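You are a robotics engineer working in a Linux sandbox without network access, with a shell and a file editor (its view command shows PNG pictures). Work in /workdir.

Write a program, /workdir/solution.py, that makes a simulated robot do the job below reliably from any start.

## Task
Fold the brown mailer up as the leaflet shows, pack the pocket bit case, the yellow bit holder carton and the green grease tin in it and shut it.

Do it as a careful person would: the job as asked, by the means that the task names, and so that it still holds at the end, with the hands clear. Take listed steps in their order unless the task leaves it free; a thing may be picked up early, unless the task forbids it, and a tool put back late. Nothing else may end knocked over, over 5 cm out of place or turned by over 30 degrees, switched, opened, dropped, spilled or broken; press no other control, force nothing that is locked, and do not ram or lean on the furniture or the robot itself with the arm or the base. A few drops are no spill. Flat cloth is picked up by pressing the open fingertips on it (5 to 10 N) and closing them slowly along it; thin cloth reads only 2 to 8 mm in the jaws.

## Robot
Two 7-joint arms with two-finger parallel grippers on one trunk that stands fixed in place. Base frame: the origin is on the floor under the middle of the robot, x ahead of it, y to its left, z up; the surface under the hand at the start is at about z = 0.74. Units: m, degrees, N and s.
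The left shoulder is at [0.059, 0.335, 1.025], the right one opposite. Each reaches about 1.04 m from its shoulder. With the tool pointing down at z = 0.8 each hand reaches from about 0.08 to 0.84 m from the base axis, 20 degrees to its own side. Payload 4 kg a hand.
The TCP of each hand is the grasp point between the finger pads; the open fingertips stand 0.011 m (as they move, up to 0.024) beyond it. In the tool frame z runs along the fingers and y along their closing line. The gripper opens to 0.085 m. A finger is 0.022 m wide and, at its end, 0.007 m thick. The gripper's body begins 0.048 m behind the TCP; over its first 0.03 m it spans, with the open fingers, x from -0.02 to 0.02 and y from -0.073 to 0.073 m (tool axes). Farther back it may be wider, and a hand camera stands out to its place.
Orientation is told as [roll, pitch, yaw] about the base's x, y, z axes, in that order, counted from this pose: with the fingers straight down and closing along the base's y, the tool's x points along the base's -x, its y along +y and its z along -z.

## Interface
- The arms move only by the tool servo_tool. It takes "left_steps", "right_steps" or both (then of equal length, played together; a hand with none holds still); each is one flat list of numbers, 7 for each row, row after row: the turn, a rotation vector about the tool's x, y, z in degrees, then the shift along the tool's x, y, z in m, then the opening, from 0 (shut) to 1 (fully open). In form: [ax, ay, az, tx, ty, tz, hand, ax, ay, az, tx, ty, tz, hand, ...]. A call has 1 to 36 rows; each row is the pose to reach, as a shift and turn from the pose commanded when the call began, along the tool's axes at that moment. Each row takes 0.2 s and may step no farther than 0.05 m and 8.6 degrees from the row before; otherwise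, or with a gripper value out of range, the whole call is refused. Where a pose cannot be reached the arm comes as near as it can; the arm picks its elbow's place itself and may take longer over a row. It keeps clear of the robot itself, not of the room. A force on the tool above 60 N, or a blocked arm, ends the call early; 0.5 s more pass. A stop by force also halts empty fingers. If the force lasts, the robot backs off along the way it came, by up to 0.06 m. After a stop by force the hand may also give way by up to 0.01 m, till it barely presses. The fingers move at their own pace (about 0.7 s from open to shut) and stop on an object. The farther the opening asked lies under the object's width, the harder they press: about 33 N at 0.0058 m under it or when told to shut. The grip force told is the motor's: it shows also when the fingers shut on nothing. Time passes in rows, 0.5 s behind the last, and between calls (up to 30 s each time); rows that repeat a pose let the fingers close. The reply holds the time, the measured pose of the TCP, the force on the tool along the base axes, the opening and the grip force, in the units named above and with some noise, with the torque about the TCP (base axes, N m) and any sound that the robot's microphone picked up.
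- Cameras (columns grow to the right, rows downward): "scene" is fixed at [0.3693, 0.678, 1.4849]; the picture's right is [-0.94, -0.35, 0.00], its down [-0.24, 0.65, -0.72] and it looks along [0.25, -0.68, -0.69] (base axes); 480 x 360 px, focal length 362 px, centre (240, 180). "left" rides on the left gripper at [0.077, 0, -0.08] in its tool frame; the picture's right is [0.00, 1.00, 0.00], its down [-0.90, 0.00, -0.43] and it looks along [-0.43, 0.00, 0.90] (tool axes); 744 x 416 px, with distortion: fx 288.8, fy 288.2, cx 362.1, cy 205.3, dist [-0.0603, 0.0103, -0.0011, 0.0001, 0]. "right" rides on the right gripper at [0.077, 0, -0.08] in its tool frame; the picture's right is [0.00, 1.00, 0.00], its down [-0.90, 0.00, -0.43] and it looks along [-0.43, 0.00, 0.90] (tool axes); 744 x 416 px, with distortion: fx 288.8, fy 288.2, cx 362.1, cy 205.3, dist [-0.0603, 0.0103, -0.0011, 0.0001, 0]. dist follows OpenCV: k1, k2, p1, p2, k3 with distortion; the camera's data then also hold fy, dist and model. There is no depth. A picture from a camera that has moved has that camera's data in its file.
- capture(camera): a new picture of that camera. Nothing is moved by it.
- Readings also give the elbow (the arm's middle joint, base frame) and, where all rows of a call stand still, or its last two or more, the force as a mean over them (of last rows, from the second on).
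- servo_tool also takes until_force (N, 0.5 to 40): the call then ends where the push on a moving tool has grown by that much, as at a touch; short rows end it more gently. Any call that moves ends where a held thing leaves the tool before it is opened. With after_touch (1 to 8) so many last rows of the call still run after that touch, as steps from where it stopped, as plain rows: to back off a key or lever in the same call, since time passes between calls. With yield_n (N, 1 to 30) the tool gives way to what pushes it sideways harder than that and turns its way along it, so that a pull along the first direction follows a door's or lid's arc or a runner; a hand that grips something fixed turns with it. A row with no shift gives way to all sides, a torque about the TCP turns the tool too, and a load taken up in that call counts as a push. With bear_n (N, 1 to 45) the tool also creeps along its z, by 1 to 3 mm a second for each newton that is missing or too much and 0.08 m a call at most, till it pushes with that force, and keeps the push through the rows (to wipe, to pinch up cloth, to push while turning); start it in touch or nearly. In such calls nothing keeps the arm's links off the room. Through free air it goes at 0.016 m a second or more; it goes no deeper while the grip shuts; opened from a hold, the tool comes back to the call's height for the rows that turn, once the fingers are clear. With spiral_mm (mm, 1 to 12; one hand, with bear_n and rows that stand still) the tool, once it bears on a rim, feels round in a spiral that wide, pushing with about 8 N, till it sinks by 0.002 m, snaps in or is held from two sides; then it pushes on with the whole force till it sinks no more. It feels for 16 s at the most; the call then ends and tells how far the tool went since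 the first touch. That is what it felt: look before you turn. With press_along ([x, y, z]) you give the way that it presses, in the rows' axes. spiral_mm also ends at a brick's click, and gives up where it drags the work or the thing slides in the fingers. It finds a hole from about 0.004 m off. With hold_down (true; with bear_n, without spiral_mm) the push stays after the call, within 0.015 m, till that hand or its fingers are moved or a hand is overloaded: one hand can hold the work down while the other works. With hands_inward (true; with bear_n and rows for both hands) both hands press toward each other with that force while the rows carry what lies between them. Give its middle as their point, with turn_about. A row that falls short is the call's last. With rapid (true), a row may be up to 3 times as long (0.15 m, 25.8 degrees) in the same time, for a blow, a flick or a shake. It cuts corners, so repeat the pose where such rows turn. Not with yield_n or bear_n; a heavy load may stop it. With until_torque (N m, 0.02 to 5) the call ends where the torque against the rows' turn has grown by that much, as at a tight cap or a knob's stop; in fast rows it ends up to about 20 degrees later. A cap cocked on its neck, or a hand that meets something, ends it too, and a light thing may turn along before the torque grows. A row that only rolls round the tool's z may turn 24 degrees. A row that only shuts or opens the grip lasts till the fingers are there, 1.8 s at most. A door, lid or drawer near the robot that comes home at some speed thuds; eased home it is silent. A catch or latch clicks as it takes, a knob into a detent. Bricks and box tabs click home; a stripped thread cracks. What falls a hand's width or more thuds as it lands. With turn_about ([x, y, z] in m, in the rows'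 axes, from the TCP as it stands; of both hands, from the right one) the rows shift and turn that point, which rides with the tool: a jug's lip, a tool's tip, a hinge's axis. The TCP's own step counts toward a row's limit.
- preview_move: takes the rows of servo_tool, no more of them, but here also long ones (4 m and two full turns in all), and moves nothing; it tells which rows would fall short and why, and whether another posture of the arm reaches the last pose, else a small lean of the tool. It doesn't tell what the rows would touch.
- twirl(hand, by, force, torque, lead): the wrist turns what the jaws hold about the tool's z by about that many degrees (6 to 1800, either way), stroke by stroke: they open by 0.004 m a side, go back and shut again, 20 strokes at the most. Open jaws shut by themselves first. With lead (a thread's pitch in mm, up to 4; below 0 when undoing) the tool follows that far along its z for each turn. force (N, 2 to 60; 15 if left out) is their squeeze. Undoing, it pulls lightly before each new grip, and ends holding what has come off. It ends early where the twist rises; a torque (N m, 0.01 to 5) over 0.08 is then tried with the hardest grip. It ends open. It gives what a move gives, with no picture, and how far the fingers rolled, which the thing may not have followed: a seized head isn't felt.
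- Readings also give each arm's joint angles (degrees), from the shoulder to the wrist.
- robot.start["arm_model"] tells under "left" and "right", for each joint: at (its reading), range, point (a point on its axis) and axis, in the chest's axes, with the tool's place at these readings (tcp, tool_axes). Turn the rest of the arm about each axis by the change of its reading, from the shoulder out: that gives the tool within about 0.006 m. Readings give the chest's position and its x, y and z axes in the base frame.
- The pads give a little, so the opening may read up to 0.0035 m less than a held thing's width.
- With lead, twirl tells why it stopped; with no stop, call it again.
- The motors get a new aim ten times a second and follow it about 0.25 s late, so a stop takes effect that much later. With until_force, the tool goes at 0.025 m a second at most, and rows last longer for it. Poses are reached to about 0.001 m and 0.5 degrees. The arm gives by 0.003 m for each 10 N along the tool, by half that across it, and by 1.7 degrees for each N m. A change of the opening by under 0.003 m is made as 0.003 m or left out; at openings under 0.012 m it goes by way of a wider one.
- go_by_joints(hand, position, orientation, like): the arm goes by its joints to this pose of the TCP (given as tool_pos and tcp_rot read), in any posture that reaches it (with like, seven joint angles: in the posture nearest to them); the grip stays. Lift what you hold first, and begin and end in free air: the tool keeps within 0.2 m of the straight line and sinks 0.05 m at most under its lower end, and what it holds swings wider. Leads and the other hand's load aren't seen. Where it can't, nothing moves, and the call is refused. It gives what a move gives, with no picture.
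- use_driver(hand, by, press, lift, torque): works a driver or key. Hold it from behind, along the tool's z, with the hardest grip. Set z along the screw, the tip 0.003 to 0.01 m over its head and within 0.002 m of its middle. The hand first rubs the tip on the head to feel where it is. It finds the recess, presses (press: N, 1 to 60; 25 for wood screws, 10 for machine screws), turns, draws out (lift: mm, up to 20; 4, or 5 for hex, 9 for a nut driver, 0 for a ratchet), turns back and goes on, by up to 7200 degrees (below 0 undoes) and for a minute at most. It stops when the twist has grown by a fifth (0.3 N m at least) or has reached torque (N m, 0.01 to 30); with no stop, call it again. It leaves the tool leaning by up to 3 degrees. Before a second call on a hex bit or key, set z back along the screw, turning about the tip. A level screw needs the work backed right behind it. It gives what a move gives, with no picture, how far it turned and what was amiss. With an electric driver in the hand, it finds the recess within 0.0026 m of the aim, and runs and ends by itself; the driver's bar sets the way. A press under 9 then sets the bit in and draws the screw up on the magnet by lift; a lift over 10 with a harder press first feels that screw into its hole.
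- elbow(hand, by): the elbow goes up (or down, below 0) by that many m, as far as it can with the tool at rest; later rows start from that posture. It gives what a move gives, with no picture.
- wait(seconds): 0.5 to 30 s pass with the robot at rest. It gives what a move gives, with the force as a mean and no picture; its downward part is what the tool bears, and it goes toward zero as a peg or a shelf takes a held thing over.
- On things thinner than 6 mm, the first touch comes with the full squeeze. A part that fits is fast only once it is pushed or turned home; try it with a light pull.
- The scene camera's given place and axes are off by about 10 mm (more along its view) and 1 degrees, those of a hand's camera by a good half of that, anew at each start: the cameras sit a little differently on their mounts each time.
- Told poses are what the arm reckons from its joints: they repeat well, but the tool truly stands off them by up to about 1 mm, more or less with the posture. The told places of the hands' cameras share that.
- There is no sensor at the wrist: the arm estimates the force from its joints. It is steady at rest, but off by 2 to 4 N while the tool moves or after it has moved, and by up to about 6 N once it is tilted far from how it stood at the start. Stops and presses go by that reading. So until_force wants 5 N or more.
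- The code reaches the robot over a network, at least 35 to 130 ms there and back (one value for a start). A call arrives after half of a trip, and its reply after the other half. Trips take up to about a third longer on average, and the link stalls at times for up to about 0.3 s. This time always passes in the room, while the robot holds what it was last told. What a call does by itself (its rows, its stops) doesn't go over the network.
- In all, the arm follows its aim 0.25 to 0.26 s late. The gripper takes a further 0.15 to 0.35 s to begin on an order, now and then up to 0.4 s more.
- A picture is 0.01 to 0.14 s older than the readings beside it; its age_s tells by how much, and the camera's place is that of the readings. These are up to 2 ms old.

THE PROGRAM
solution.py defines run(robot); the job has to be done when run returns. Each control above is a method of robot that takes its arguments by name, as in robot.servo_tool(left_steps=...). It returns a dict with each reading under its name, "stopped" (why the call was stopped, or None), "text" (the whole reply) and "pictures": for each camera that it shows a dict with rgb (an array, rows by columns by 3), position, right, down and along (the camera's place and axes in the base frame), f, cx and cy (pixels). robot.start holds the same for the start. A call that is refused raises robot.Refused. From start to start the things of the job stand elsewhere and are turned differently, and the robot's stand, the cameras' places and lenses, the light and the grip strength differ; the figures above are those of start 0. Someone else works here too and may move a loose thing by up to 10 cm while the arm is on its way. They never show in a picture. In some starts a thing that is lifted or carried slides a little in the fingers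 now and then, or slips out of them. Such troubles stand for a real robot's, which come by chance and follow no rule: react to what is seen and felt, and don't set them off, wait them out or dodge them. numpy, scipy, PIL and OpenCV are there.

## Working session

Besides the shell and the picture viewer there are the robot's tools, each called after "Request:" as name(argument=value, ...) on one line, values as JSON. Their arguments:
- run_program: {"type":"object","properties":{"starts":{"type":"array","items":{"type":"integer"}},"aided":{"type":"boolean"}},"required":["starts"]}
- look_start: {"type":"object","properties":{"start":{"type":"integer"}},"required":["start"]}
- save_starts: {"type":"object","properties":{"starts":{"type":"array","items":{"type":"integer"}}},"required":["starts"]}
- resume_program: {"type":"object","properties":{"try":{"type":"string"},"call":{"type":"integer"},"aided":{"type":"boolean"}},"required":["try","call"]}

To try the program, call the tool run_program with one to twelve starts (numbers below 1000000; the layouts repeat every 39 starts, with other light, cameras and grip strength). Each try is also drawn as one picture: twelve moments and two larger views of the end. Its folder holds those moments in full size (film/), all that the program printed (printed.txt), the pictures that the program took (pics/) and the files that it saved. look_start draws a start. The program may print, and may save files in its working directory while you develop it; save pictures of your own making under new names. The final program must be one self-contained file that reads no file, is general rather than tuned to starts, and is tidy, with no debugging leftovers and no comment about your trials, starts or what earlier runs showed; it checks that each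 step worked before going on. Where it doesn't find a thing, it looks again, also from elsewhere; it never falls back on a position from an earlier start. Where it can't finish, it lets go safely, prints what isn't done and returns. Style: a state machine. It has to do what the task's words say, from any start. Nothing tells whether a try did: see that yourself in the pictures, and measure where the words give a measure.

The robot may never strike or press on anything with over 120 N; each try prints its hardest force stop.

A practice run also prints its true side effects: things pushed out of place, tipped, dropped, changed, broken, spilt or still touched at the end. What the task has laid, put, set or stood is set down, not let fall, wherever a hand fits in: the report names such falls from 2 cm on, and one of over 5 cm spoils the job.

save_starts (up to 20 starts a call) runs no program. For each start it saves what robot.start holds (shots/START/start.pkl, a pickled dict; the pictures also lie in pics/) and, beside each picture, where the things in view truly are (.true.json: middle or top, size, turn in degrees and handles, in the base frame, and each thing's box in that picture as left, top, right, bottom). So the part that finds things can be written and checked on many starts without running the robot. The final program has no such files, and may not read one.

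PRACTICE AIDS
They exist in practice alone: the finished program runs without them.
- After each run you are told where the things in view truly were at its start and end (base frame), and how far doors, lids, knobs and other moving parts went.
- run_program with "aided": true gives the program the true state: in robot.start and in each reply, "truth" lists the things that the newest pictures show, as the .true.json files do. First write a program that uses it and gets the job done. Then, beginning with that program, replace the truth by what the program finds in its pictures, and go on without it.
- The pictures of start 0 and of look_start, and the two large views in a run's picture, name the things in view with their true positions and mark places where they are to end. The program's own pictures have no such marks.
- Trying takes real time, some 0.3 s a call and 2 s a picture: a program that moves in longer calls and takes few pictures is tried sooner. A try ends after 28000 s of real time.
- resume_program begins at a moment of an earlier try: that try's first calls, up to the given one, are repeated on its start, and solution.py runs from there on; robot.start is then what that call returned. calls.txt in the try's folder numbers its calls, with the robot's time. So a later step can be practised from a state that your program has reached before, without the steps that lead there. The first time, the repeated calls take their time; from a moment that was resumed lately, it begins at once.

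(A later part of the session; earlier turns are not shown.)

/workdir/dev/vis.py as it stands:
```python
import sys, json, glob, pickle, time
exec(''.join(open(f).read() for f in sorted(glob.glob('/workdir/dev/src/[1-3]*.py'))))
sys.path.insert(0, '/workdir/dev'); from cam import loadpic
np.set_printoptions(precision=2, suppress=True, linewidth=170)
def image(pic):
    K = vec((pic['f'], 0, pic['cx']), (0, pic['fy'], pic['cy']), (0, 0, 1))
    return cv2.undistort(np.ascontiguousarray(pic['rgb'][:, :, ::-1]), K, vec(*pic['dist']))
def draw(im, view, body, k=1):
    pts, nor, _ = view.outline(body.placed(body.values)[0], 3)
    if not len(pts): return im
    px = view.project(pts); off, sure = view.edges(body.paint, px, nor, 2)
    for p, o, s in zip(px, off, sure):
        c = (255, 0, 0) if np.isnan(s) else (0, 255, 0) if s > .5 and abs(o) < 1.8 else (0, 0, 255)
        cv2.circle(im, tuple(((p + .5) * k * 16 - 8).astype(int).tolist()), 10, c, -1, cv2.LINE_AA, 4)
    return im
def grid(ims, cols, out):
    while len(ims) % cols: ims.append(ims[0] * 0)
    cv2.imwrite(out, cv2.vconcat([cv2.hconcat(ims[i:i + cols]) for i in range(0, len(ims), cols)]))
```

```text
truly, parts that move: brown mailer right front ear turns from 90 (shut) to 0 (open) degrees: -0 at the start, -69.7 to 148.6 on the way, 89.4 at the end; brown mailer right inner wall turns from 90 (shut) to 0 (open) degrees: -0 at the start, -0 to 109.7 on the way, 87.1 at the end; brown mailer right wall top turns from 90 (shut) to 0 (open) degrees: -0 at the start, -0.6 to 98.8 on the way, 92.2 at the end; brown mailer right outer wall turns from 90 (shut) to 0 (open) degrees: -0 at the start, -0 to 90.4 on the way, 89.5 at the end; brown mailer left front ear turns from 90 (shut) to 0 (open) degrees: -0 at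 the start, -69.7 to 150 on the way, 89.4 at the end; brown mailer left outer wall turns from 90 (shut) to 0 (open) degrees: -0 at the start, -0 to 90.4 on the way, 89.5 at the end; brown mailer left wall top turns from 90 (shut) to 0 (open) degrees: -0 at the start, -0.1 to 96.1 on the way, 93.5 at the end; brown mailer left inner wall turns from 90 (shut) to 0 (open) degrees: -0 at the start, -0 to 110 on the way, 85.8 at the end
The mailer is folded, packed and shut.
cpu 13

start 164: the program ran to its end; ended at 670 s after 363 calls; force stops 0; side effects: none; picture: runs/060_start164/film.png
truly, at the start (base frame, m): brown mailer middle [0.487, 0.011, 0.741], turned -96.0 degrees; pocket bit case middle [0.698, 0.327, 0.748], turned -133.0 degrees; brown mailer inside top [0.491, 0.011, 0.743], turned -96.0 degrees; yellow bit holder carton middle [0.599, -0.297, 0.748], turned -45.0 degrees; green grease tin middle [0.699, -0.191, 0.748], turned 157.0 degrees; brown mailer right inner wall middle [0.468, -0.179, 0.741], turned to 0.0 degrees (shut 90.0, open 0.0); brown mailer right wall top middle [0.472, -0.148, 0.741], turned to -0.0 degrees (shut 90.0, open 0.0); brown mailer left inner wall middle [0.506, 0.201, 0.741], turned to -0.0 degrees (shut 90.0, open 0.0); brown mailer left wall top middle [0.503, 0.17, 0.741], turned to -0.0 degrees (shut 90.0, open 0.0); brown mailer right outer wall middle [0.475, -0.116, 0.741], turned to -0.0 degrees (shut 90.0, open 0.0); brown mailer left outer wall middle [0.5, 0.138, 0.741], turned to -0.0 degrees (shut 90.0, open 0.0); brown mailer right back ear middle [0.554, -0.114, 0.741], turned to 0.0 degrees (shut 90.0, open 0.0); brown mailer left back ear middle [0.577, 0.12, 0.741],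 turned to 0.0 degrees (shut 90.0, open 0.0); brown mailer left front ear middle [0.42, 0.136, 0.741], turned to -0.0 degrees (shut 90.0, open 0.0); brown mailer right front ear middle [0.397, -0.098, 0.741], turned to -0.0 degrees (shut 90.0, open 0.0); brown mailer right lid wing middle [0.636, -0.112, 0.741], turned to 0.0 degrees (shut 90.0, open 0.0)
truly, at the end (base frame, m): brown mailer middle [0.51, 0.006, 0.741], turned -92.0 degrees; pocket bit case middle [0.504, 0.027, 0.751], turned -90.0 degrees; brown mailer inside top [0.514, 0.006, 0.743], turned -92.0 degrees; yellow bit holder carton middle [0.504, 0.0, 0.768], turned -91.0 degrees; green grease tin middle [0.501, -0.047, 0.751], turned 151.0 degrees; brown mailer right wall top middle [0.506, -0.089, 0.799], turned to 92.7 degrees (shut 90.0, open 0.0); brown mailer left wall top middle [0.513, 0.101, 0.799], turned to 93.4 degrees (shut 90.0, open 0.0); brown mailer right outer wall middle [0.506, -0.093, 0.771], turned to 89.5 degrees (shut 90.0, open 0.0); brown mailer left outer wall middle [0.513, 0.104, 0.771], turned to 89.5 degrees (shut 90.0, open 0.0); brown mailer right lid wing middle [0.508, -0.08, 0.776], turned to 93.1 degrees (shut 90.0, open 0.0); brown mailer right inner wall middle [0.507, -0.085, 0.771], turned to 86.6 degrees (shut 90.0, open 0.0); brown mailer left lid wing middle [0.514, 0.091, 0.776], turned to 93.9 degrees (shut 90.0, open 0.0); brown mailer left inner wall middle [0.513, 0.097, 0.771], turned to 85.9 degrees (shut 90.0, open 0.0); brown mailer right back ear middle [0.535, -0.09, 0.769], turned to 89.5 degrees (shut 90.0, open 0.0); brown mailer lid middle [0.51, 0.006, 0.797], turned to 91.3 degrees (shut 90.0, open 0.0); brown mailer front wall middle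 [0.458, 0.008, 0.77], turned to 89.2 degrees (shut 90.0, open 0.0)
truly, parts that move: brown mailer right inner wall turns from 90 (shut) to 0 (open) degrees: 0 at the start, 0 to 110.2 on the way, 86.6 at the end; brown mailer right wall top turns from 90 (shut) to 0 (open) degrees: -0 at the start, -0.6 to 98.6 on the way, 92.7 at the end; brown mailer left inner wall turns from 90 (shut) to 0 (open) degrees: -0 at the start, -0 to 110 on the way, 85.9 at the end; brown mailer left wall top turns from 90 (shut) to 0 (open) degrees: -0 at the start, -0.1 to 95.9 on the way, 93.4 at the end; brown mailer right outer wall turns from 90 (shut) to 0 (open) degrees: -0 at the start, -0 to 90.4 on the way, 89.5 at the end; brown mailer left outer wall turns from 90 (shut) to 0 (open) degrees: -0 at the start, -0 to 90.4 on the way, 89.5 at the end; brown mailer right back ear turns from 90 (shut) to 0 (open) degrees: 0 at the start, -2.7 to 143.1 on the way, 89.5 at the end; brown mailer left back ear turns from 90 (shut) to 0 (open) degrees: 0 at the start, -1.3 to 139.4 on the way, 89.5 at the end
The mailer is folded, packed and shut.
cpu 12

start 165: the program ran to its end; ended at 714 s after 398 calls; force stops 0; side effects: none; picture: runs/060_start165/film.png
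truly, at the start (base frame, m): brown mailer middle [0.596, 0.027, 0.741], turned -67.0 degrees; pocket bit case middle [0.536, 0.338, 0.748], turned 154.0 degrees; brown mailer inside top [0.6, 0.029, 0.743], turned -67.0 degrees; yellow bit holder carton middle [0.552, -0.26, 0.748], turned -108.0 degrees; green grease tin middle [0.661, -0.268, 0.748], turned 104.0 degrees; brown mailer right front ear middle [0.57, -0.112, 0.741], turned to -0.0 degrees (shut 90.0, open 0.0); brown mailer right wall top middle [0.659, -0.12, 0.741], turned to -0.0 degrees (shut 90.0, open 0.0); brown mailer right inner wall middle [0.672, -0.149, 0.741], turned to -0.0 degrees (shut 90.0, open 0.0); brown mailer right outer wall middle [0.646, -0.09, 0.741], turned to -0.0 degrees (shut 90.0, open 0.0); brown mailer front wall middle [0.523, -0.004, 0.741], turned to 0.0 degrees (shut 90.0, open 0.0); brown mailer left inner wall middle [0.521, 0.203, 0.741], turned to -0.0 degrees (shut 90.0, open 0.0); brown mailer left wall top middle [0.534, 0.174, 0.741], turned to -0.0 degrees (shut 90.0, open 0.0); brown mailer left outer wall middle [0.546, 0.144, 0.741], turned to -0.0 degrees (shut 90.0, open 0.0); brown mailer left front ear middle [0.478, 0.104, 0.741], turned to -0.0 degrees (shut 90.0, open 0.0); brown mailer left back ear middle [0.623, 0.166, 0.741], turned to 0.0 degrees (shut 90.0, open 0.0); brown mailer right back ear middle [0.715, -0.05, 0.741], turned to 0.0 degrees (shut 90.0, open 0.0)
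truly, at the end (base frame, m): brown mailer middle [0.548, 0.003, 0.741], turned -89.0 degrees; pocket bit case middle [0.541, 0.027, 0.751], turned 92.0 degrees; brown mailer inside top [0.552, 0.004, 0.743], turned -89.0 degrees; yellow bit holder carton middle [0.543, 0.0, 0.768], turned -88.0 degrees; green grease tin middle [0.544, -0.047, 0.751], turned 101.0 degrees; brown mailer left wall top middle [0.546, 0.099, 0.799], turned to 93.3 degrees (shut 90.0, open 0.0); brown mailer right wall top middle [0.549, -0.092, 0.799], turned to 92.2 degrees (shut 90.0, open 0.0); brown mailer left outer wall middle [0.546, 0.102, 0.771], turned to 89.5 degrees (shut 90.0, open 0.0); brown mailer right outer wall middle [0.549, -0.095, 0.771], turned to 89.5 degrees (shut 90.0, open 0.0); brown mailer left lid wing middle [0.548, 0.089, 0.776], turned to 93.5 degrees (shut 90.0, open 0.0); brown mailer left inner wall middle [0.547, 0.095, 0.771], turned to 85.9 degrees (shut 90.0, open 0.0); brown mailer right lid wing middle [0.55, -0.082, 0.776], turned to 93.0 degrees (shut 90.0, open 0.0); brown mailer right inner wall middle [0.549, -0.088, 0.771], turned to 87.1 degrees (shut 90.0, open 0.0); brown mailer right back ear middle [0.578, -0.091, 0.769], turned to 89.5 degrees (shut 90.0, open 0.0); brown mailer lid middle [0.548, 0.003, 0.797], turned to 91.5 degrees (shut 90.0, open 0.0); brown mailer front wall middle [0.496, 0.003, 0.77], turned to 89.2 degrees (shut 90.0, open 0.0)
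truly, parts that move: brown mailer right front ear turns from 90 (shut) to 0 (open) degrees: -0 at the start, -65.5 to 150.2 on the way, 89.4 at the end; brown mailer right wall top turns from 90 (shut) to 0 (open) degrees: -0 at the start, -0.6 to 98.3 on the way, 92.2 at the end; brown mailer right inner wall turns from 90 (shut) to 0 (open) degrees: -0 at the start, -0 to 110.2 on the way, 87.1 at the end; brown mailer right outer wall turns from 90 (shut) to 0 (open) degrees: -0 at the start, -0 to 90.4 on the way, 89.5 at the end; brown mailer front wall turns from 90 (shut) to 0 (open) degrees: 0 at the start, -1.8 to 157.1 on the way, 89.2 at the end; brown mailer left inner wall turns from 90 (shut) to 0 (open) degrees: -0 at the start, -0 to 101.8 on the way, 85.9 at the end; brown mailer left wall top turns from 90 (shut) to 0 (open) degrees: -0 at the start, -0.1 to 96.6 on the way, 93.3 at the end; brown mailer left outer wall turns from 90 (shut) to 0 (open) degrees: -0 at the start, -0 to 90.4 on the way, 89.5 at the end
The mailer is folded, packed and shut.
cpu 14

start 168: the program ran to its end; ended at 680 s after 364 calls; force stops 0; side effects: none; picture: runs/060_start168/film.png
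truly, at the start (base frame, m): brown mailer middle [0.591, 0.038, 0.741], turned -83.0 degrees; pocket bit case middle [0.758, 0.31, 0.748], turned -80.0 degrees; brown mailer inside top [0.595, 0.039, 0.743], turned -83.0 degrees; yellow bit holder carton middle [0.646, -0.274, 0.748], turned -76.0 degrees; green grease tin middle [0.767, -0.281, 0.748], turned -132.0 degrees; brown mailer right inner wall middle [0.616, -0.151, 0.741], turned to -0.0 degrees (shut 90.0, open 0.0); brown mailer right front ear middle [0.528, -0.088, 0.741], turned to -0.0 degrees (shut 90.0, open 0.0); brown mailer left front ear middle [0.497, 0.145, 0.741], turned to -0.0 degrees (shut 90.0, open 0.0); brown mailer left outer wall middle [0.574, 0.165, 0.741], turned to -0.0 degrees (shut 90.0, open 0.0); brown mailer left wall top middle [0.57, 0.197, 0.741], turned to -0.0 degrees (shut 90.0, open 0.0); brown mailer right wall top middle [0.612, -0.12, 0.741], turned to -0.0 degrees (shut 90.0, open 0.0); brown mailer left inner wall middle [0.566, 0.228, 0.741], turned to -0.0 degrees (shut 90.0, open 0.0); brown mailer right outer wall middle [0.607, -0.088, 0.741], turned to -0.0 degrees (shut 90.0, open 0.0); brown mailer front wall middle [0.511, 0.028, 0.741], turned to 0.0 degrees (shut 90.0, open 0.0); brown mailer left back ear middle [0.654, 0.165, 0.741], turned to 0.0 degrees (shut 90.0, open 0.0); orange stubby screwdriver middle [0.579, -0.455, 0.753], turned 7.0 degrees
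truly, at the end (base frame, m): brown mailer middle [0.54, 0.005, 0.741], turned -90.0 degrees; pocket bit case middle [0.535, 0.031, 0.751], turned -89.0 degrees; brown mailer inside top [0.544, 0.005, 0.743], turned -90.0 degrees; yellow bit holder carton middle [0.534, 0.006, 0.768], turned -89.0 degrees; green grease tin middle [0.536, -0.042, 0.751], turned -135.0 degrees; brown mailer left wall top middle [0.54, 0.1, 0.799], turned to 93.8 degrees (shut 90.0, open 0.0); brown mailer right wall top middle [0.54, -0.091, 0.799], turned to 93.4 degrees (shut 90.0, open 0.0); brown mailer left outer wall middle [0.541, 0.103, 0.771], turned to 89.5 degrees (shut 90.0, open 0.0); brown mailer right outer wall middle [0.54, -0.094, 0.771], turned to 89.5 degrees (shut 90.0, open 0.0); brown mailer left lid wing middle [0.541, 0.09, 0.776], turned to 93.7 degrees (shut 90.0, open 0.0); brown mailer left inner wall middle [0.54, 0.096, 0.771], turned to 85.5 degrees (shut 90.0, open 0.0); brown mailer right lid wing middle [0.541, -0.081, 0.776], turned to 93.4 degrees (shut 90.0, open 0.0); brown mailer right inner wall middle [0.54, -0.087, 0.771], turned to 85.8 degrees (shut 90.0, open 0.0); brown mailer right back ear middle [0.568, -0.091, 0.769], turned to 89.5 degrees (shut 90.0, open 0.0); brown mailer lid middle [0.54, 0.005, 0.797], turned to 91.3 degrees (shut 90.0, open 0.0); brown mailer front wall middle [0.488, 0.005, 0.77], turned to 89.1 degrees (shut 90.0, open 0.0)
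truly, parts that move: brown mailer right inner wall turns from 90 (shut) to 0 (open) degrees: -0 at the start, -0 to 109.9 on the way, 85.8 at the end; brown mailer right front ear turns from 90 (shut) to 0 (open) degrees: -0 at the start, -66.8 to 147.4 on the way, 89.4 at the end; brown mailer left front ear turns from 90 (shut) to 0 (open) degrees: -0 at the start, -66.8 to 150.5 on the way, 89.4 at the end; brown mailer left outer wall turns from 90 (shut) to 0 (open) degrees: -0 at the start, -0 to 90.4 on the way, 89.5 at the end; brown mailer left wall top turns from 90 (shut) to 0 (open) degrees: -0 at the start, -0.1 to 98.6 on the way, 93.8 at the end; brown mailer right wall top turns from 90 (shut) to 0 (open) degrees: -0 at the start, -0.6 to 98.1 on the way, 93.4 at the end; brown mailer left inner wall turns from 90 (shut) to 0 (open) degrees: -0 at the start, -0 to 109.9 on the way, 85.5 at the end; brown mailer right outer wall turns from 90 (shut) to 0 (open) degrees: -0 at the start, -0 to 90.4 on the way, 89.5 at the end
The mailer is folded, packed and shut.
cpu 14

start 170: the program ran to its end; ended at 698 s after 383 calls; force stops 0; side effects: none; picture: runs/060_start170/film.png
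truly, at the start (base frame, m): brown mailer middle [0.552, -0.058, 0.741], turned -85.0 degrees; pocket bit case middle [0.562, 0.26, 0.748], turned 103.0 degrees; brown mailer inside top [0.556, -0.058, 0.743], turned -85.0 degrees; yellow bit holder carton middle [0.587, -0.373, 0.748], turned 147.0 degrees; green grease tin middle [0.729, -0.263, 0.748], turned 164.0 degrees; brown mailer left wall top middle [0.538, 0.101, 0.741], turned to -0.0 degrees (shut 90.0, open 0.0); brown mailer left inner wall middle [0.535, 0.133, 0.741], turned to -0.0 degrees (shut 90.0, open 0.0); brown mailer left outer wall middle [0.54, 0.069, 0.741], turned to -0.0 degrees (shut 90.0, open 0.0); brown mailer left front ear middle [0.463, 0.052, 0.741], turned to -0.0 degrees (shut 90.0, open 0.0); brown mailer left back ear middle [0.62, 0.066, 0.741], turned to 0.0 degrees (shut 90.0, open 0.0); brown mailer left lid wing middle [0.701, 0.064, 0.741], turned to 0.0 degrees (shut 90.0, open 0.0); brown mailer front wall middle [0.472, -0.065, 0.741], turned to 0.0 degrees (shut 90.0, open 0.0); brown mailer back wall middle [0.632, -0.051, 0.741], turned to -0.0 degrees (shut 90.0, open 0.0); brown mailer right front ear middle [0.483, -0.182, 0.741], turned to -0.0 degrees (shut 90.0, open 0.0); brown mailer right inner wall middle [0.569, -0.249, 0.741], turned to -0.0 degrees (shut 90.0, open 0.0); brown mailer right wall top middle [0.566, -0.217, 0.741], turned to -0.0 degrees (shut 90.0, open 0.0)
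truly, at the end (base frame, m): brown mailer middle [0.541, -0.001, 0.741], turned -93.0 degrees; pocket bit case middle [0.536, 0.025, 0.751], turned 90.0 degrees; brown mailer inside top [0.545, -0.001, 0.743], turned -93.0 degrees; yellow bit holder carton middle [0.537, 0.003, 0.768], turned 89.0 degrees; green grease tin middle [0.534, -0.049, 0.751], turned 160.0 degrees; brown mailer right wall top middle [0.536, -0.096, 0.799], turned to 93.0 degrees (shut 90.0, open 0.0); brown mailer left wall top middle [0.546, 0.094, 0.799], turned to 93.8 degrees (shut 90.0, open 0.0); brown mailer right outer wall middle [0.536, -0.1, 0.771], turned to 89.5 degrees (shut 90.0, open 0.0); brown mailer left outer wall middle [0.546, 0.097, 0.771], turned to 89.5 degrees (shut 90.0, open 0.0); brown mailer right lid wing middle [0.538, -0.087, 0.776], turned to 93.1 degrees (shut 90.0, open 0.0); brown mailer right inner wall middle [0.536, -0.092, 0.771], turned to 86.3 degrees (shut 90.0, open 0.0); brown mailer left lid wing middle [0.546, 0.084, 0.776], turned to 93.3 degrees (shut 90.0, open 0.0); brown mailer left inner wall middle [0.545, 0.09, 0.771], turned to 85.5 degrees (shut 90.0, open 0.0); brown mailer right back ear middle [0.564, -0.098, 0.769], turned to 89.5 degrees (shut 90.0, open 0.0); brown mailer lid middle [0.541, -0.001, 0.797], turned to 91.4 degrees (shut 90.0, open 0.0); brown mailer front wall middle [0.489, 0.001, 0.77], turned to 89.2 degrees (shut 90.0, open 0.0)
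truly, parts that move: brown mailer left wall top turns from 90 (shut) to 0 (open) degrees: -0 at the start, -0.1 to 98.6 on the way, 93.8 at the end; brown mailer left inner wall turns from 90 (shut) to 0 (open) degrees: -0 at the start, -0 to 100.9 on the way, 85.5 at the end; brown mailer left outer wall turns from 90 (shut) to 0 (open) degrees: -0 at the start, -0 to 90.4 on the way, 89.5 at the end; brown mailer left front ear turns from 90 (shut) to 0 (open) degrees: -0 at the start, -45.9 to 148.5 on the way, 89.4 at the end; brown mailer left back ear turns from 90 (shut) to 0 (open) degrees: 0 at the start, -1.2 to 137.7 on the way, 89.4 at the end; brown mailer left lid wing turns from 90 (shut) to 0 (open) degrees: 0 at the start, -0.1 to 172 on the way, 93.3 at the end; brown mailer front wall turns from 90 (shut) to 0 (open) degrees: 0 at the start, -1.9 to 151.2 on the way, 89.2 at the end; brown mailer back wall turns from 90 (shut) to 0 (open) degrees: -0 at the start, -0.9 to 91.9 on the way, 91.2 at the end
The mailer is folded, packed and shut.
cpu 13

start 172: the program ran to its end; ended at 757 s after 415 calls; force stops 0; side effects: none; picture: runs/060_start172/film.png
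truly, at the start (base frame, m): brown mailer middle [0.507, -0.052, 0.741], turned -101.0 degrees; pocket bit case middle [0.491, 0.334, 0.748], turned 90.0 degrees; brown mailer inside top [0.511, -0.053, 0.743], turned -101.0 degrees; yellow bit holder carton middle [0.615, -0.307, 0.748], turned 94.0 degrees; green grease tin middle [0.519, -0.36, 0.748], turned -40.0 degrees; brown mailer left wall top middle [0.538, 0.105, 0.741], turned to -0.0 degrees (shut 90.0, open 0.0); brown mailer left outer wall middle [0.532, 0.073, 0.741], turned to -0.0 degrees (shut 90.0, open 0.0); brown mailer left inner wall middle [0.544, 0.135, 0.741], turned to -0.0 degrees (shut 90.0, open 0.0); brown mailer left back ear middle [0.607, 0.048, 0.741], turned to 0.0 degrees (shut 90.0, open 0.0); brown mailer left front ear middle [0.452, 0.078, 0.741], turned to -0.0 degrees (shut 90.0, open 0.0); brown mailer right inner wall middle [0.471, -0.24, 0.741], turned to -0.0 degrees (shut 90.0, open 0.0); brown mailer right wall top middle [0.477, -0.209, 0.741], turned to -0.0 degrees (shut 90.0, open 0.0); brown mailer left lid wing middle [0.685, 0.023, 0.741], turned to 0.0 degrees (shut 90.0, open 0.0); brown mailer back wall middle [0.586, -0.068, 0.741], turned to -0.0 degrees (shut 90.0, open 0.0); brown mailer front wall middle [0.428, -0.037, 0.741], turned to 0.0 degrees (shut 90.0, open 0.0); brown mailer right outer wall middle [0.483, -0.178, 0.741], turned to -0.0 degrees (shut 90.0, open 0.0)
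truly, at the end (base frame, m): brown mailer middle [0.499, 0.002, 0.741], turned -92.0 degrees; pocket bit case middle [0.493, 0.024, 0.751], turned 90.0 degrees; brown mailer inside top [0.503, 0.001, 0.743], turned -92.0 degrees; yellow bit holder carton middle [0.49, -0.001, 0.768], turned 90.0 degrees; green grease tin middle [0.492, -0.05, 0.751], turned -36.0 degrees; brown mailer right wall top middle [0.497, -0.094, 0.799], turned to 93.7 degrees (shut 90.0, open 0.0); brown mailer left wall top middle [0.502, 0.097, 0.799], turned to 93.7 degrees (shut 90.0, open 0.0); brown mailer right outer wall middle [0.497, -0.097, 0.771], turned to 89.5 degrees (shut 90.0, open 0.0); brown mailer left outer wall middle [0.502, 0.1, 0.771], turned to 89.5 degrees (shut 90.0, open 0.0); brown mailer right lid wing middle [0.498, -0.084, 0.776], turned to 93.9 degrees (shut 90.0, open 0.0); brown mailer right inner wall middle [0.497, -0.09, 0.771], turned to 85.6 degrees (shut 90.0, open 0.0); brown mailer left lid wing middle [0.503, 0.087, 0.776], turned to 93.2 degrees (shut 90.0, open 0.0); brown mailer left inner wall middle [0.502, 0.093, 0.771], turned to 85.5 degrees (shut 90.0, open 0.0); brown mailer right back ear middle [0.525, -0.094, 0.769], turned to 89.5 degrees (shut 90.0, open 0.0); brown mailer lid middle [0.5, 0.002, 0.797], turned to 91.3 degrees (shut 90.0, open 0.0); brown mailer front wall middle [0.447, 0.003, 0.77], turned to 89.2 degrees (shut 90.0, open 0.0)
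truly, parts that move: brown mailer left wall top turns from 90 (shut) to 0 (open) degrees: -0 at the start, -0.1 to 98.9 on the way, 93.7 at the end; brown mailer left outer wall turns from 90 (shut) to 0 (open) degrees: -0 at the start, -0 to 90.4 on the way, 89.5 at the end; brown mailer left inner wall turns from 90 (shut) to 0 (open) degrees: -0 at the start, -0 to 101.3 on the way, 85.5 at the end; brown mailer left back ear turns from 90 (shut) to 0 (open) degrees: 0 at the start, -1.2 to 137 on the way, 89.5 at the end; brown mailer left front ear turns from 90 (shut) to 0 (open) degrees: -0 at the start, -67.3 to 145.5 on the way, 89.4 at the end; brown mailer right inner wall turns from 90 (shut) to 0 (open) degrees: -0 at the start, -0 to 110.2 on the way, 85.6 at the end; brown mailer right wall top turns from 90 (shut) to 0 (open) degrees: -0 at the start, -0.6 to 98.8 on the way, 93.7 at the end; brown mailer left lid wing turns from 90 (shut) to 0 (open) degrees: 0 at the start, -0.4 to 172 on the way, 93.2 at the end
n 225 pack: stopped in row 7 (right hand): the held thing left the tool; the commanded pose is now the measured one
The mailer is folded, packed and shut.
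cpu 14

start 173: the program ran to its end; ended at 693 s after 389 calls; force stops 0; side effects: none; picture: runs/060_start173/film.png
truly, at the start (base frame, m): brown mailer middle [0.561, -0.006, 0.741], turned -85.0 degrees; pocket bit case middle [0.553, 0.295, 0.748], turned -106.0 degrees; brown mailer inside top [0.565, -0.005, 0.743], turned -85.0 degrees; yellow bit holder carton middle [0.646, -0.331, 0.748], turned -7.0 degrees; green grease tin middle [0.764, -0.207, 0.748], turned 141.0 degrees; brown mailer right inner wall middle [0.577, -0.196, 0.741], turned to -0.0 degrees (shut 90.0, open 0.0); brown mailer right front ear middle [0.492, -0.129, 0.741], turned to -0.0 degrees (shut 90.0, open 0.0); brown mailer right wall top middle [0.575, -0.165, 0.741], turned to -0.0 degrees (shut 90.0, open 0.0); brown mailer left inner wall middle [0.545, 0.185, 0.741], turned to -0.0 degrees (shut 90.0, open 0.0); brown mailer left wall top middle [0.548, 0.154, 0.741], turned to -0.0 degrees (shut 90.0, open 0.0); brown mailer right outer wall middle [0.572, -0.133, 0.741], turned to -0.0 degrees (shut 90.0, open 0.0); brown mailer left outer wall middle [0.55, 0.121, 0.741], turned to -0.0 degrees (shut 90.0, open 0.0); brown mailer left front ear middle [0.472, 0.105, 0.741], turned to -0.0 degrees (shut 90.0, open 0.0); brown mailer left back ear middle [0.63, 0.118, 0.741], turned to 0.0 degrees (shut 90.0, open 0.0); brown mailer right back ear middle [0.65, -0.116, 0.741], turned to 0.0 degrees (shut 90.0, open 0.0); brown mailer front wall middle [0.481, -0.012, 0.741], turned to 0.0 degrees (shut 90.0, open 0.0)
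truly, at the end (base frame, m): brown mailer middle [0.546, 0.011, 0.741], turned -94.0 degrees; pocket bit case middle [0.542, 0.036, 0.751], turned -92.0 degrees; brown mailer inside top [0.55, 0.01, 0.743], turned -94.0 degrees; yellow bit holder carton middle [0.541, 0.011, 0.768], turned -92.0 degrees; green grease tin middle [0.539, -0.037, 0.751], turned 133.0 degrees; brown mailer right wall top middle [0.54, -0.084, 0.799], turned to 93.6 degrees (shut 90.0, open 0.0); brown mailer left wall top middle [0.553, 0.106, 0.799], turned to 93.5 degrees (shut 90.0, open 0.0); brown mailer right outer wall middle [0.54, -0.088, 0.771], turned to 89.5 degrees (shut 90.0, open 0.0); brown mailer left outer wall middle [0.553, 0.109, 0.771], turned to 89.5 degrees (shut 90.0, open 0.0); brown mailer right lid wing middle [0.542, -0.075, 0.776], turned to 93.0 degrees (shut 90.0, open 0.0); brown mailer right inner wall middle [0.54, -0.08, 0.771], turned to 85.6 degrees (shut 90.0, open 0.0); brown mailer left lid wing middle [0.553, 0.096, 0.776], turned to 93.5 degrees (shut 90.0, open 0.0); brown mailer left inner wall middle [0.553, 0.102, 0.771], turned to 85.7 degrees (shut 90.0, open 0.0); brown mailer right back ear middle [0.568, -0.086, 0.769], turned to 89.5 degrees (shut 90.0, open 0.0); brown mailer lid middle [0.547, 0.011, 0.797], turned to 91.5 degrees (shut 90.0, open 0.0); brown mailer front wall middle [0.495, 0.014, 0.77], turned to 89.3 degrees (shut 90.0, open 0.0)
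truly, parts that move: brown mailer right inner wall turns from 90 (shut) to 0 (open) degrees: -0 at the start, -0 to 109.5 on the way, 85.6 at the end; brown mailer right front ear turns from 90 (shut) to 0 (open) degrees: -0 at the start, -51.1 to 147.4 on the way, 89.4 at the end; brown mailer right wall top turns from 90 (shut) to 0 (open) degrees: -0 at the start, -0.7 to 96 on the way, 93.6 at the end; brown mailer left inner wall turns from 90 (shut) to 0 (open) degrees: -0 at the start, -0 to 110.1 on the way, 85.7 at the end; brown mailer left wall top turns from 90 (shut) to 0 (open) degrees: -0 at the start, -0.1 to 98.3 on the way, 93.5 at the end; brown mailer right outer wall turns from 90 (shut) to 0 (open) degrees: -0 at the start, -0 to 90.4 on the way, 89.5 at the end; brown mailer left outer wall turns from 90 (shut) to 0 (open) degrees: -0 at the start, -0 to 90.4 on the way, 89.5 at the end; brown mailer left front ear turns from 90 (shut) to 0 (open) degrees: -0 at the start, -51.1 to 146.1 on the way, 89.4 at the end
The mailer is folded, packed and shut.
cpu 13

start 174: the program ran to its end; ended at 689 s after 381 calls; force stops 0; side effects: none; picture: runs/060_start174/film.png
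truly, at the start (base frame, m): brown mailer middle [0.565, -0.001, 0.741], turned -88.0 degrees; pocket bit case middle [0.661, 0.268, 0.748], turned -138.0 degrees; brown mailer inside top [0.569, -0.001, 0.743], turned -88.0 degrees; yellow bit holder carton middle [0.727, -0.207, 0.748], turned 121.0 degrees; green grease tin middle [0.448, -0.244, 0.748], turned 160.0 degrees; brown mailer left front ear middle [0.481, 0.113, 0.741], turned to -0.0 degrees (shut 90.0, open 0.0); brown mailer left outer wall middle [0.56, 0.126, 0.741], turned to -0.0 degrees (shut 90.0, open 0.0); brown mailer left wall top middle [0.558, 0.159, 0.741], turned to -0.0 degrees (shut 90.0, open 0.0); brown mailer left inner wall middle [0.557, 0.19, 0.741], turned to -0.0 degrees (shut 90.0, open 0.0); brown mailer front wall middle [0.485, -0.005, 0.741], turned to 0.0 degrees (shut 90.0, open 0.0); brown mailer right inner wall middle [0.574, -0.192, 0.741], turned to -0.0 degrees (shut 90.0, open 0.0); brown mailer right wall top middle [0.572, -0.161, 0.741], turned to -0.0 degrees (shut 90.0, open 0.0); brown mailer right front ear middle [0.492, -0.122, 0.741], turned to -0.0 degrees (shut 90.0, open 0.0); brown mailer right outer wall middle [0.571, -0.129, 0.741], turned to -0.0 degrees (shut 90.0, open 0.0); brown mailer left back ear middle [0.639, 0.12, 0.741], turned to 0.0 degrees (shut 90.0, open 0.0); brown mailer right back ear middle [0.65, -0.115, 0.741], turned to 0.0 degrees (shut 90.0, open 0.0)
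truly, at the end (base frame, m): brown mailer middle [0.505, 0.004, 0.741], turned -90.0 degrees; pocket bit case middle [0.499, 0.03, 0.751], turned -88.0 degrees; brown mailer inside top [0.509, 0.004, 0.743], turned -90.0 degrees; yellow bit holder carton middle [0.5, 0.005, 0.768], turned 91.0 degrees; green grease tin middle [0.501, -0.044, 0.751], turned 154.0 degrees; brown mailer right wall top middle [0.504, -0.091, 0.799], turned to 92.2 degrees (shut 90.0, open 0.0); brown mailer left wall top middle [0.505, 0.099, 0.799], turned to 93.2 degrees (shut 90.0, open 0.0); brown mailer right outer wall middle [0.504, -0.094, 0.771], turned to 89.5 degrees (shut 90.0, open 0.0); brown mailer left outer wall middle [0.505, 0.103, 0.771], turned to 89.5 degrees (shut 90.0, open 0.0); brown mailer right lid wing middle [0.505, -0.082, 0.776], turned to 93.2 degrees (shut 90.0, open 0.0); brown mailer right inner wall middle [0.504, -0.087, 0.771], turned to 87.1 degrees (shut 90.0, open 0.0); brown mailer left lid wing middle [0.506, 0.09, 0.776], turned to 93.3 degrees (shut 90.0, open 0.0); brown mailer left inner wall middle [0.505, 0.096, 0.771], turned to 86.1 degrees (shut 90.0, open 0.0); brown mailer right back ear middle [0.533, -0.091, 0.769], turned to 89.5 degrees (shut 90.0, open 0.0); brown mailer lid middle [0.505, 0.004, 0.797], turned to 91.3 degrees (shut 90.0, open 0.0); brown mailer front wall middle [0.453, 0.005, 0.77], turned to 89.1 degrees (shut 90.0, open 0.0)
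truly, parts that move: brown mailer left front ear turns from 90 (shut) to 0 (open) degrees: -0 at the start, -68.5 to 147.5 on the way, 89.4 at the end; brown mailer left outer wall turns from 90 (shut) to 0 (open) degrees: -0 at the start, -0 to 90.4 on the way, 89.5 at the end; brown mailer left wall top turns from 90 (shut) to 0 (open) degrees: -0 at the start, -0.1 to 96.9 on the way, 93.2 at the end; brown mailer left inner wall turns from 90 (shut) to 0 (open) degrees: -0 at the start, -0 to 109.5 on the way, 86.1 at the end; brown mailer front wall turns from 90 (shut) to 0 (open) degrees: 0 at the start, -1.8 to 157.9 on the way, 89.1 at the end; brown mailer right inner wall turns from 90 (shut) to 0 (open) degrees: -0 at the start, -0 to 110.6 on the way, 87.1 at the end; brown mailer right wall top turns from 90 (shut) to 0 (open) degrees: -0 at the start, -0.6 to 98.9 on the way, 92.2 at the end; brown mailer right front ear turns from 90 (shut) to 0 (open) degrees: -0 at the start, -68.5 to 150.5 on the way, 89.4 at the end
The mailer is folded, packed and shut.
cpu 13

start 175: the program ran to its end; ended at 691 s after 384 calls; force stops 0; side effects: none; picture: runs/060_start175/film.png
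truly, at the start (base frame, m): brown mailer middle [0.612, 0.033, 0.741], turned -116.0 degrees; pocket bit case middle [0.725, 0.349, 0.748], turned -151.0 degrees; brown mailer inside top [0.615, 0.031, 0.743], turned -116.0 degrees; yellow bit holder carton middle [0.557, -0.316, 0.748], turned -92.0 degrees; green grease tin middle [0.783, -0.285, 0.748], turned -19.0 degrees; brown mailer left front ear middle [0.592, 0.173, 0.741], turned to -0.0 degrees (shut 90.0, open 0.0); brown mailer front wall middle [0.539, 0.068, 0.741], turned to 0.0 degrees (shut 90.0, open 0.0); brown mailer left outer wall middle [0.667, 0.148, 0.741], turned to -0.0 degrees (shut 90.0, open 0.0); brown mailer right inner wall middle [0.528, -0.139, 0.741], turned to -0.0 degrees (shut 90.0, open 0.0); brown mailer left wall top middle [0.681, 0.177, 0.741], turned to -0.0 degrees (shut 90.0, open 0.0); brown mailer left inner wall middle [0.695, 0.205, 0.741], turned to -0.0 degrees (shut 90.0, open 0.0); brown mailer right wall top middle [0.542, -0.111, 0.741], turned to -0.0 degrees (shut 90.0, open 0.0); orange stubby screwdriver middle [0.579, -0.455, 0.753], turned 7.0 degrees; brown mailer right outer wall middle [0.556, -0.082, 0.741], turned to -0.0 degrees (shut 90.0, open 0.0); brown mailer right front ear middle [0.489, -0.038, 0.741], turned to -0.0 degrees (shut 90.0, open 0.0); brown mailer left back ear middle [0.734, 0.104, 0.741], turned to 0.0 degrees (shut 90.0, open 0.0)
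truly, at the end (base frame, m): brown mailer middle [0.546, 0.012, 0.741], turned -93.0 degrees; pocket bit case middle [0.542, 0.039, 0.751], turned -91.0 degrees; brown mailer inside top [0.55, 0.012, 0.743], turned -93.0 degrees; yellow bit holder carton middle [0.542, 0.013, 0.768], turned -91.0 degrees; green grease tin middle [0.539, -0.034, 0.751], turned -23.0 degrees; brown mailer right wall top middle [0.541, -0.083, 0.799], turned to 92.4 degrees (shut 90.0, open 0.0); brown mailer left wall top middle [0.551, 0.107, 0.799], turned to 93.0 degrees (shut 90.0, open 0.0); brown mailer right outer wall middle [0.54, -0.086, 0.771], turned to 89.5 degrees (shut 90.0, open 0.0); brown mailer left outer wall middle [0.551, 0.111, 0.771], turned to 89.5 degrees (shut 90.0, open 0.0); brown mailer right lid wing middle [0.542, -0.073, 0.776], turned to 93.2 degrees (shut 90.0, open 0.0); brown mailer right inner wall middle [0.541, -0.079, 0.771], turned to 86.9 degrees (shut 90.0, open 0.0); brown mailer left lid wing middle [0.552, 0.098, 0.776], turned to 92.9 degrees (shut 90.0, open 0.0); brown mailer left inner wall middle [0.551, 0.104, 0.771], turned to 86.2 degrees (shut 90.0, open 0.0); brown mailer right back ear middle [0.569, -0.084, 0.769], turned to 89.5 degrees (shut 90.0, open 0.0); brown mailer lid middle [0.546, 0.012, 0.797], turned to 91.4 degrees (shut 90.0, open 0.0); brown mailer front wall middle [0.494, 0.015, 0.77], turned to 89.2 degrees (shut 90.0, open 0.0)
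truly, parts that move: brown mailer left front ear turns from 90 (shut) to 0 (open) degrees: -0 at the start, -53.5 to 149 on the way, 89.4 at the end; brown mailer front wall turns from 90 (shut) to 0 (open) degrees: 0 at the start, -1.8 to 153.5 on the way, 89.2 at the end; brown mailer left outer wall turns from 90 (shut) to 0 (open) degrees: -0 at the start, -0 to 90.4 on the way, 89.5 at the end; brown mailer right inner wall turns from 90 (shut) to 0 (open) degrees: -0 at the start, -0 to 110 on the way, 86.9 at the end; brown mailer left wall top turns from 90 (shut) to 0 (open) degrees: -0 at the start, -0.3 to 98.6 on the way, 93 at the end; brown mailer left inner wall turns from 90 (shut) to 0 (open) degrees: -0 at the start, -0 to 109.7 on the way, 86.2 at the end; brown mailer right wall top turns from 90 (shut) to 0 (open) degrees: -0 at the start, -0.6 to 98.6 on the way, 92.4 at the end; brown mailer right outer wall turns from 90 (shut) to 0 (open) degrees: -0 at the start, -0 to 90.4 on the way, 89.5 at the end
The mailer is folded, packed and shut.
cpu 14

start 183: the program ran to its end; ended at 725 s after 397 calls; force stops 0; side effects: none; picture: runs/060_start183/film.png
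truly, at the start (base frame, m): brown mailer middle [0.382, -0.081, 0.741], turned -91.0 degrees; pocket bit case middle [0.579, 0.225, 0.748], turned -9.0 degrees; brown mailer inside top [0.386, -0.081, 0.743], turned -91.0 degrees; yellow bit holder carton middle [0.512, -0.303, 0.748], turned -73.0 degrees; green grease tin middle [0.733, -0.273, 0.748], turned 128.0 degrees; brown mailer left inner wall middle [0.385, 0.11, 0.741], turned to -0.0 degrees (shut 90.0, open 0.0); brown mailer left wall top middle [0.385, 0.079, 0.741], turned to -0.0 degrees (shut 90.0, open 0.0); brown mailer left back ear middle [0.463, 0.035, 0.741], turned to 0.0 degrees (shut 90.0, open 0.0); brown mailer left outer wall middle [0.384, 0.047, 0.741], turned to -0.0 degrees (shut 90.0, open 0.0); brown mailer left lid wing middle [0.543, 0.025, 0.741], turned to 0.0 degrees (shut 90.0, open 0.0); brown mailer left front ear middle [0.305, 0.038, 0.741], turned to -0.0 degrees (shut 90.0, open 0.0); brown mailer back wall middle [0.463, -0.082, 0.741], turned to -0.0 degrees (shut 90.0, open 0.0); orange stubby screwdriver middle [0.429, -0.555, 0.753], turned 7.0 degrees; blue screwdriver middle [0.57, -0.565, 0.753], turned 88.0 degrees; brown mailer right inner wall middle [0.379, -0.272, 0.741], turned to 0.0 degrees (shut 90.0, open 0.0); brown mailer lid middle [0.542, -0.083, 0.741], turned to -0.0 degrees (shut 90.0, open 0.0)
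truly, at the end (base frame, m): brown mailer middle [0.505, 0.001, 0.741], turned -86.0 degrees; pocket bit case middle [0.497, 0.026, 0.751], turned -85.0 degrees; brown mailer inside top [0.509, 0.001, 0.743], turned -86.0 degrees; yellow bit holder carton middle [0.5, 0.0, 0.768], turned -85.0 degrees; green grease tin middle [0.504, -0.047, 0.751], turned 131.0 degrees; brown mailer left wall top middle [0.499, 0.096, 0.799], turned to 93.5 degrees (shut 90.0, open 0.0); brown mailer right wall top middle [0.511, -0.094, 0.799], turned to 93.0 degrees (shut 90.0, open 0.0); brown mailer left outer wall middle [0.499, 0.1, 0.771], turned to 89.5 degrees (shut 90.0, open 0.0); brown mailer right outer wall middle [0.511, -0.097, 0.771], turned to 89.5 degrees (shut 90.0, open 0.0); brown mailer left lid wing middle [0.501, 0.087, 0.776], turned to 93.5 degrees (shut 90.0, open 0.0); brown mailer left inner wall middle [0.5, 0.092, 0.771], turned to 85.8 degrees (shut 90.0, open 0.0); brown mailer right lid wing middle [0.512, -0.084, 0.776], turned to 93.2 degrees (shut 90.0, open 0.0); brown mailer right inner wall middle [0.511, -0.09, 0.771], turned to 86.2 degrees (shut 90.0, open 0.0); brown mailer right back ear middle [0.54, -0.092, 0.769], turned to 89.5 degrees (shut 90.0, open 0.0); brown mailer lid middle [0.506, 0.001, 0.797], turned to 91.3 degrees (shut 90.0, open 0.0); brown mailer front wall middle [0.454, -0.002, 0.77], turned to 89.1 degrees (shut 90.0, open 0.0)
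truly, parts that move: brown mailer left inner wall turns from 90 (shut) to 0 (open) degrees: -0 at the start, -0 to 109.5 on the way, 85.8 at the end; brown mailer left wall top turns from 90 (shut) to 0 (open) degrees: -0 at the start, -0.1 to 97.7 on the way, 93.5 at the end; brown mailer left back ear turns from 90 (shut) to 0 (open) degrees: 0 at the start, -1.2 to 136 on the way, 89.5 at the end; brown mailer left outer wall turns from 90 (shut) to 0 (open) degrees: -0 at the start, -0 to 90.4 on the way, 89.5 at the end; brown mailer left lid wing turns from 90 (shut) to 0 (open) degrees: 0 at the start, 0 to 172 on the way, 93.5 at the end; brown mailer left front ear turns from 90 (shut) to 0 (open) degrees: -0 at the start, -71.2 to 146 on the way, 89.4 at the end; brown mailer back wall turns from 90 (shut) to 0 (open) degrees: -0 at the start, -0.9 to 92.3 on the way, 91.3 at the end; brown mailer right inner wall turns from 90 (shut) to 0 (open) degrees: 0 at the start, 0 to 110.3 on the way, 86.2 at the end
The mailer is folded, packed and shut.
cpu 15
```

```bash
cd /workdir; python3 dev/sum.py 60
```

```text
148(L31) last shut_lid t699 p[-22 -6 11] g[52 -5 11] y[1 -5 28] L91 T88 lo90 lw93 ro90 rw93
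157(L1) last shut_lid t735 p[-23 -6 11] g[50 -5 11] y[5 -3 28] L92 T88 lo90 lw93 ro90 rw93
    !! TROUBLE n 239 stopped in row 3 (right hand): the held thing left the tool; the commanded pose is now the measured one ['pack:1101', 'pick:802', 'carry:808', 'go:133', 'play:130']
162(L6) last shut_lid t696 p[-25 -6 11] g[49 -5 11] y[1 -5 28] L91 T88 lo90 lw93 ro90 rw93
164(L8) last shut_lid t670 p[-21 -7 11] g[53 -7 11] y[6 -6 28] L91 T88 lo90 lw94 ro90 rw93
165(L9) last shut_lid t714 p[-24 -7 11] g[50 -5 11] y[3 -5 28] L92 T88 lo90 lw94 ro90 rw93
168(L12) last shut_lid t680 p[-26 -5 11] g[47 -4 11] y[-1 -6 28] L91 T88 lo90 lw94 ro90 rw93
170(L14) last shut_lid t697 p[-26 -6 11] g[48 -4 11] y[-4 -4 28] L91 T88 lo90 lw93 ro90 rw93
172(L16) last shut_lid t757 p[-22 -7 11] g[52 -5 11] y[3 -9 28] L91 T88 lo90 lw93 ro90 rw94
    !! TROUBLE n 225 stopped in row 7 (right hand): the held thing left the tool; the commanded pose is now the measured one ['pack:1112', 'carry:808', 'go:133', 'play:130']
173(L17) last shut_lid t693 p[-25 -6 11] g[48 -4 11] y[0 -5 28] L92 T88 lo90 lw94 ro90 rw93
174(L18) last shut_lid t689 p[-26 -6 11] g[48 -4 11] y[-1 -5 28] L91 T88 lo90 lw93 ro90 rw93
175(L19) last shut_lid t691 p[-27 -5 11] g[46 -5 11] y[-1 -4 28] L91 T88 lo90 lw93 ro90 rw93
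183(L27) last shut_lid t725 p[-25 -6 11] g[48 -4 11] y[1 -5 28] L91 T88 lo90 lw94 ro90 rw93
```

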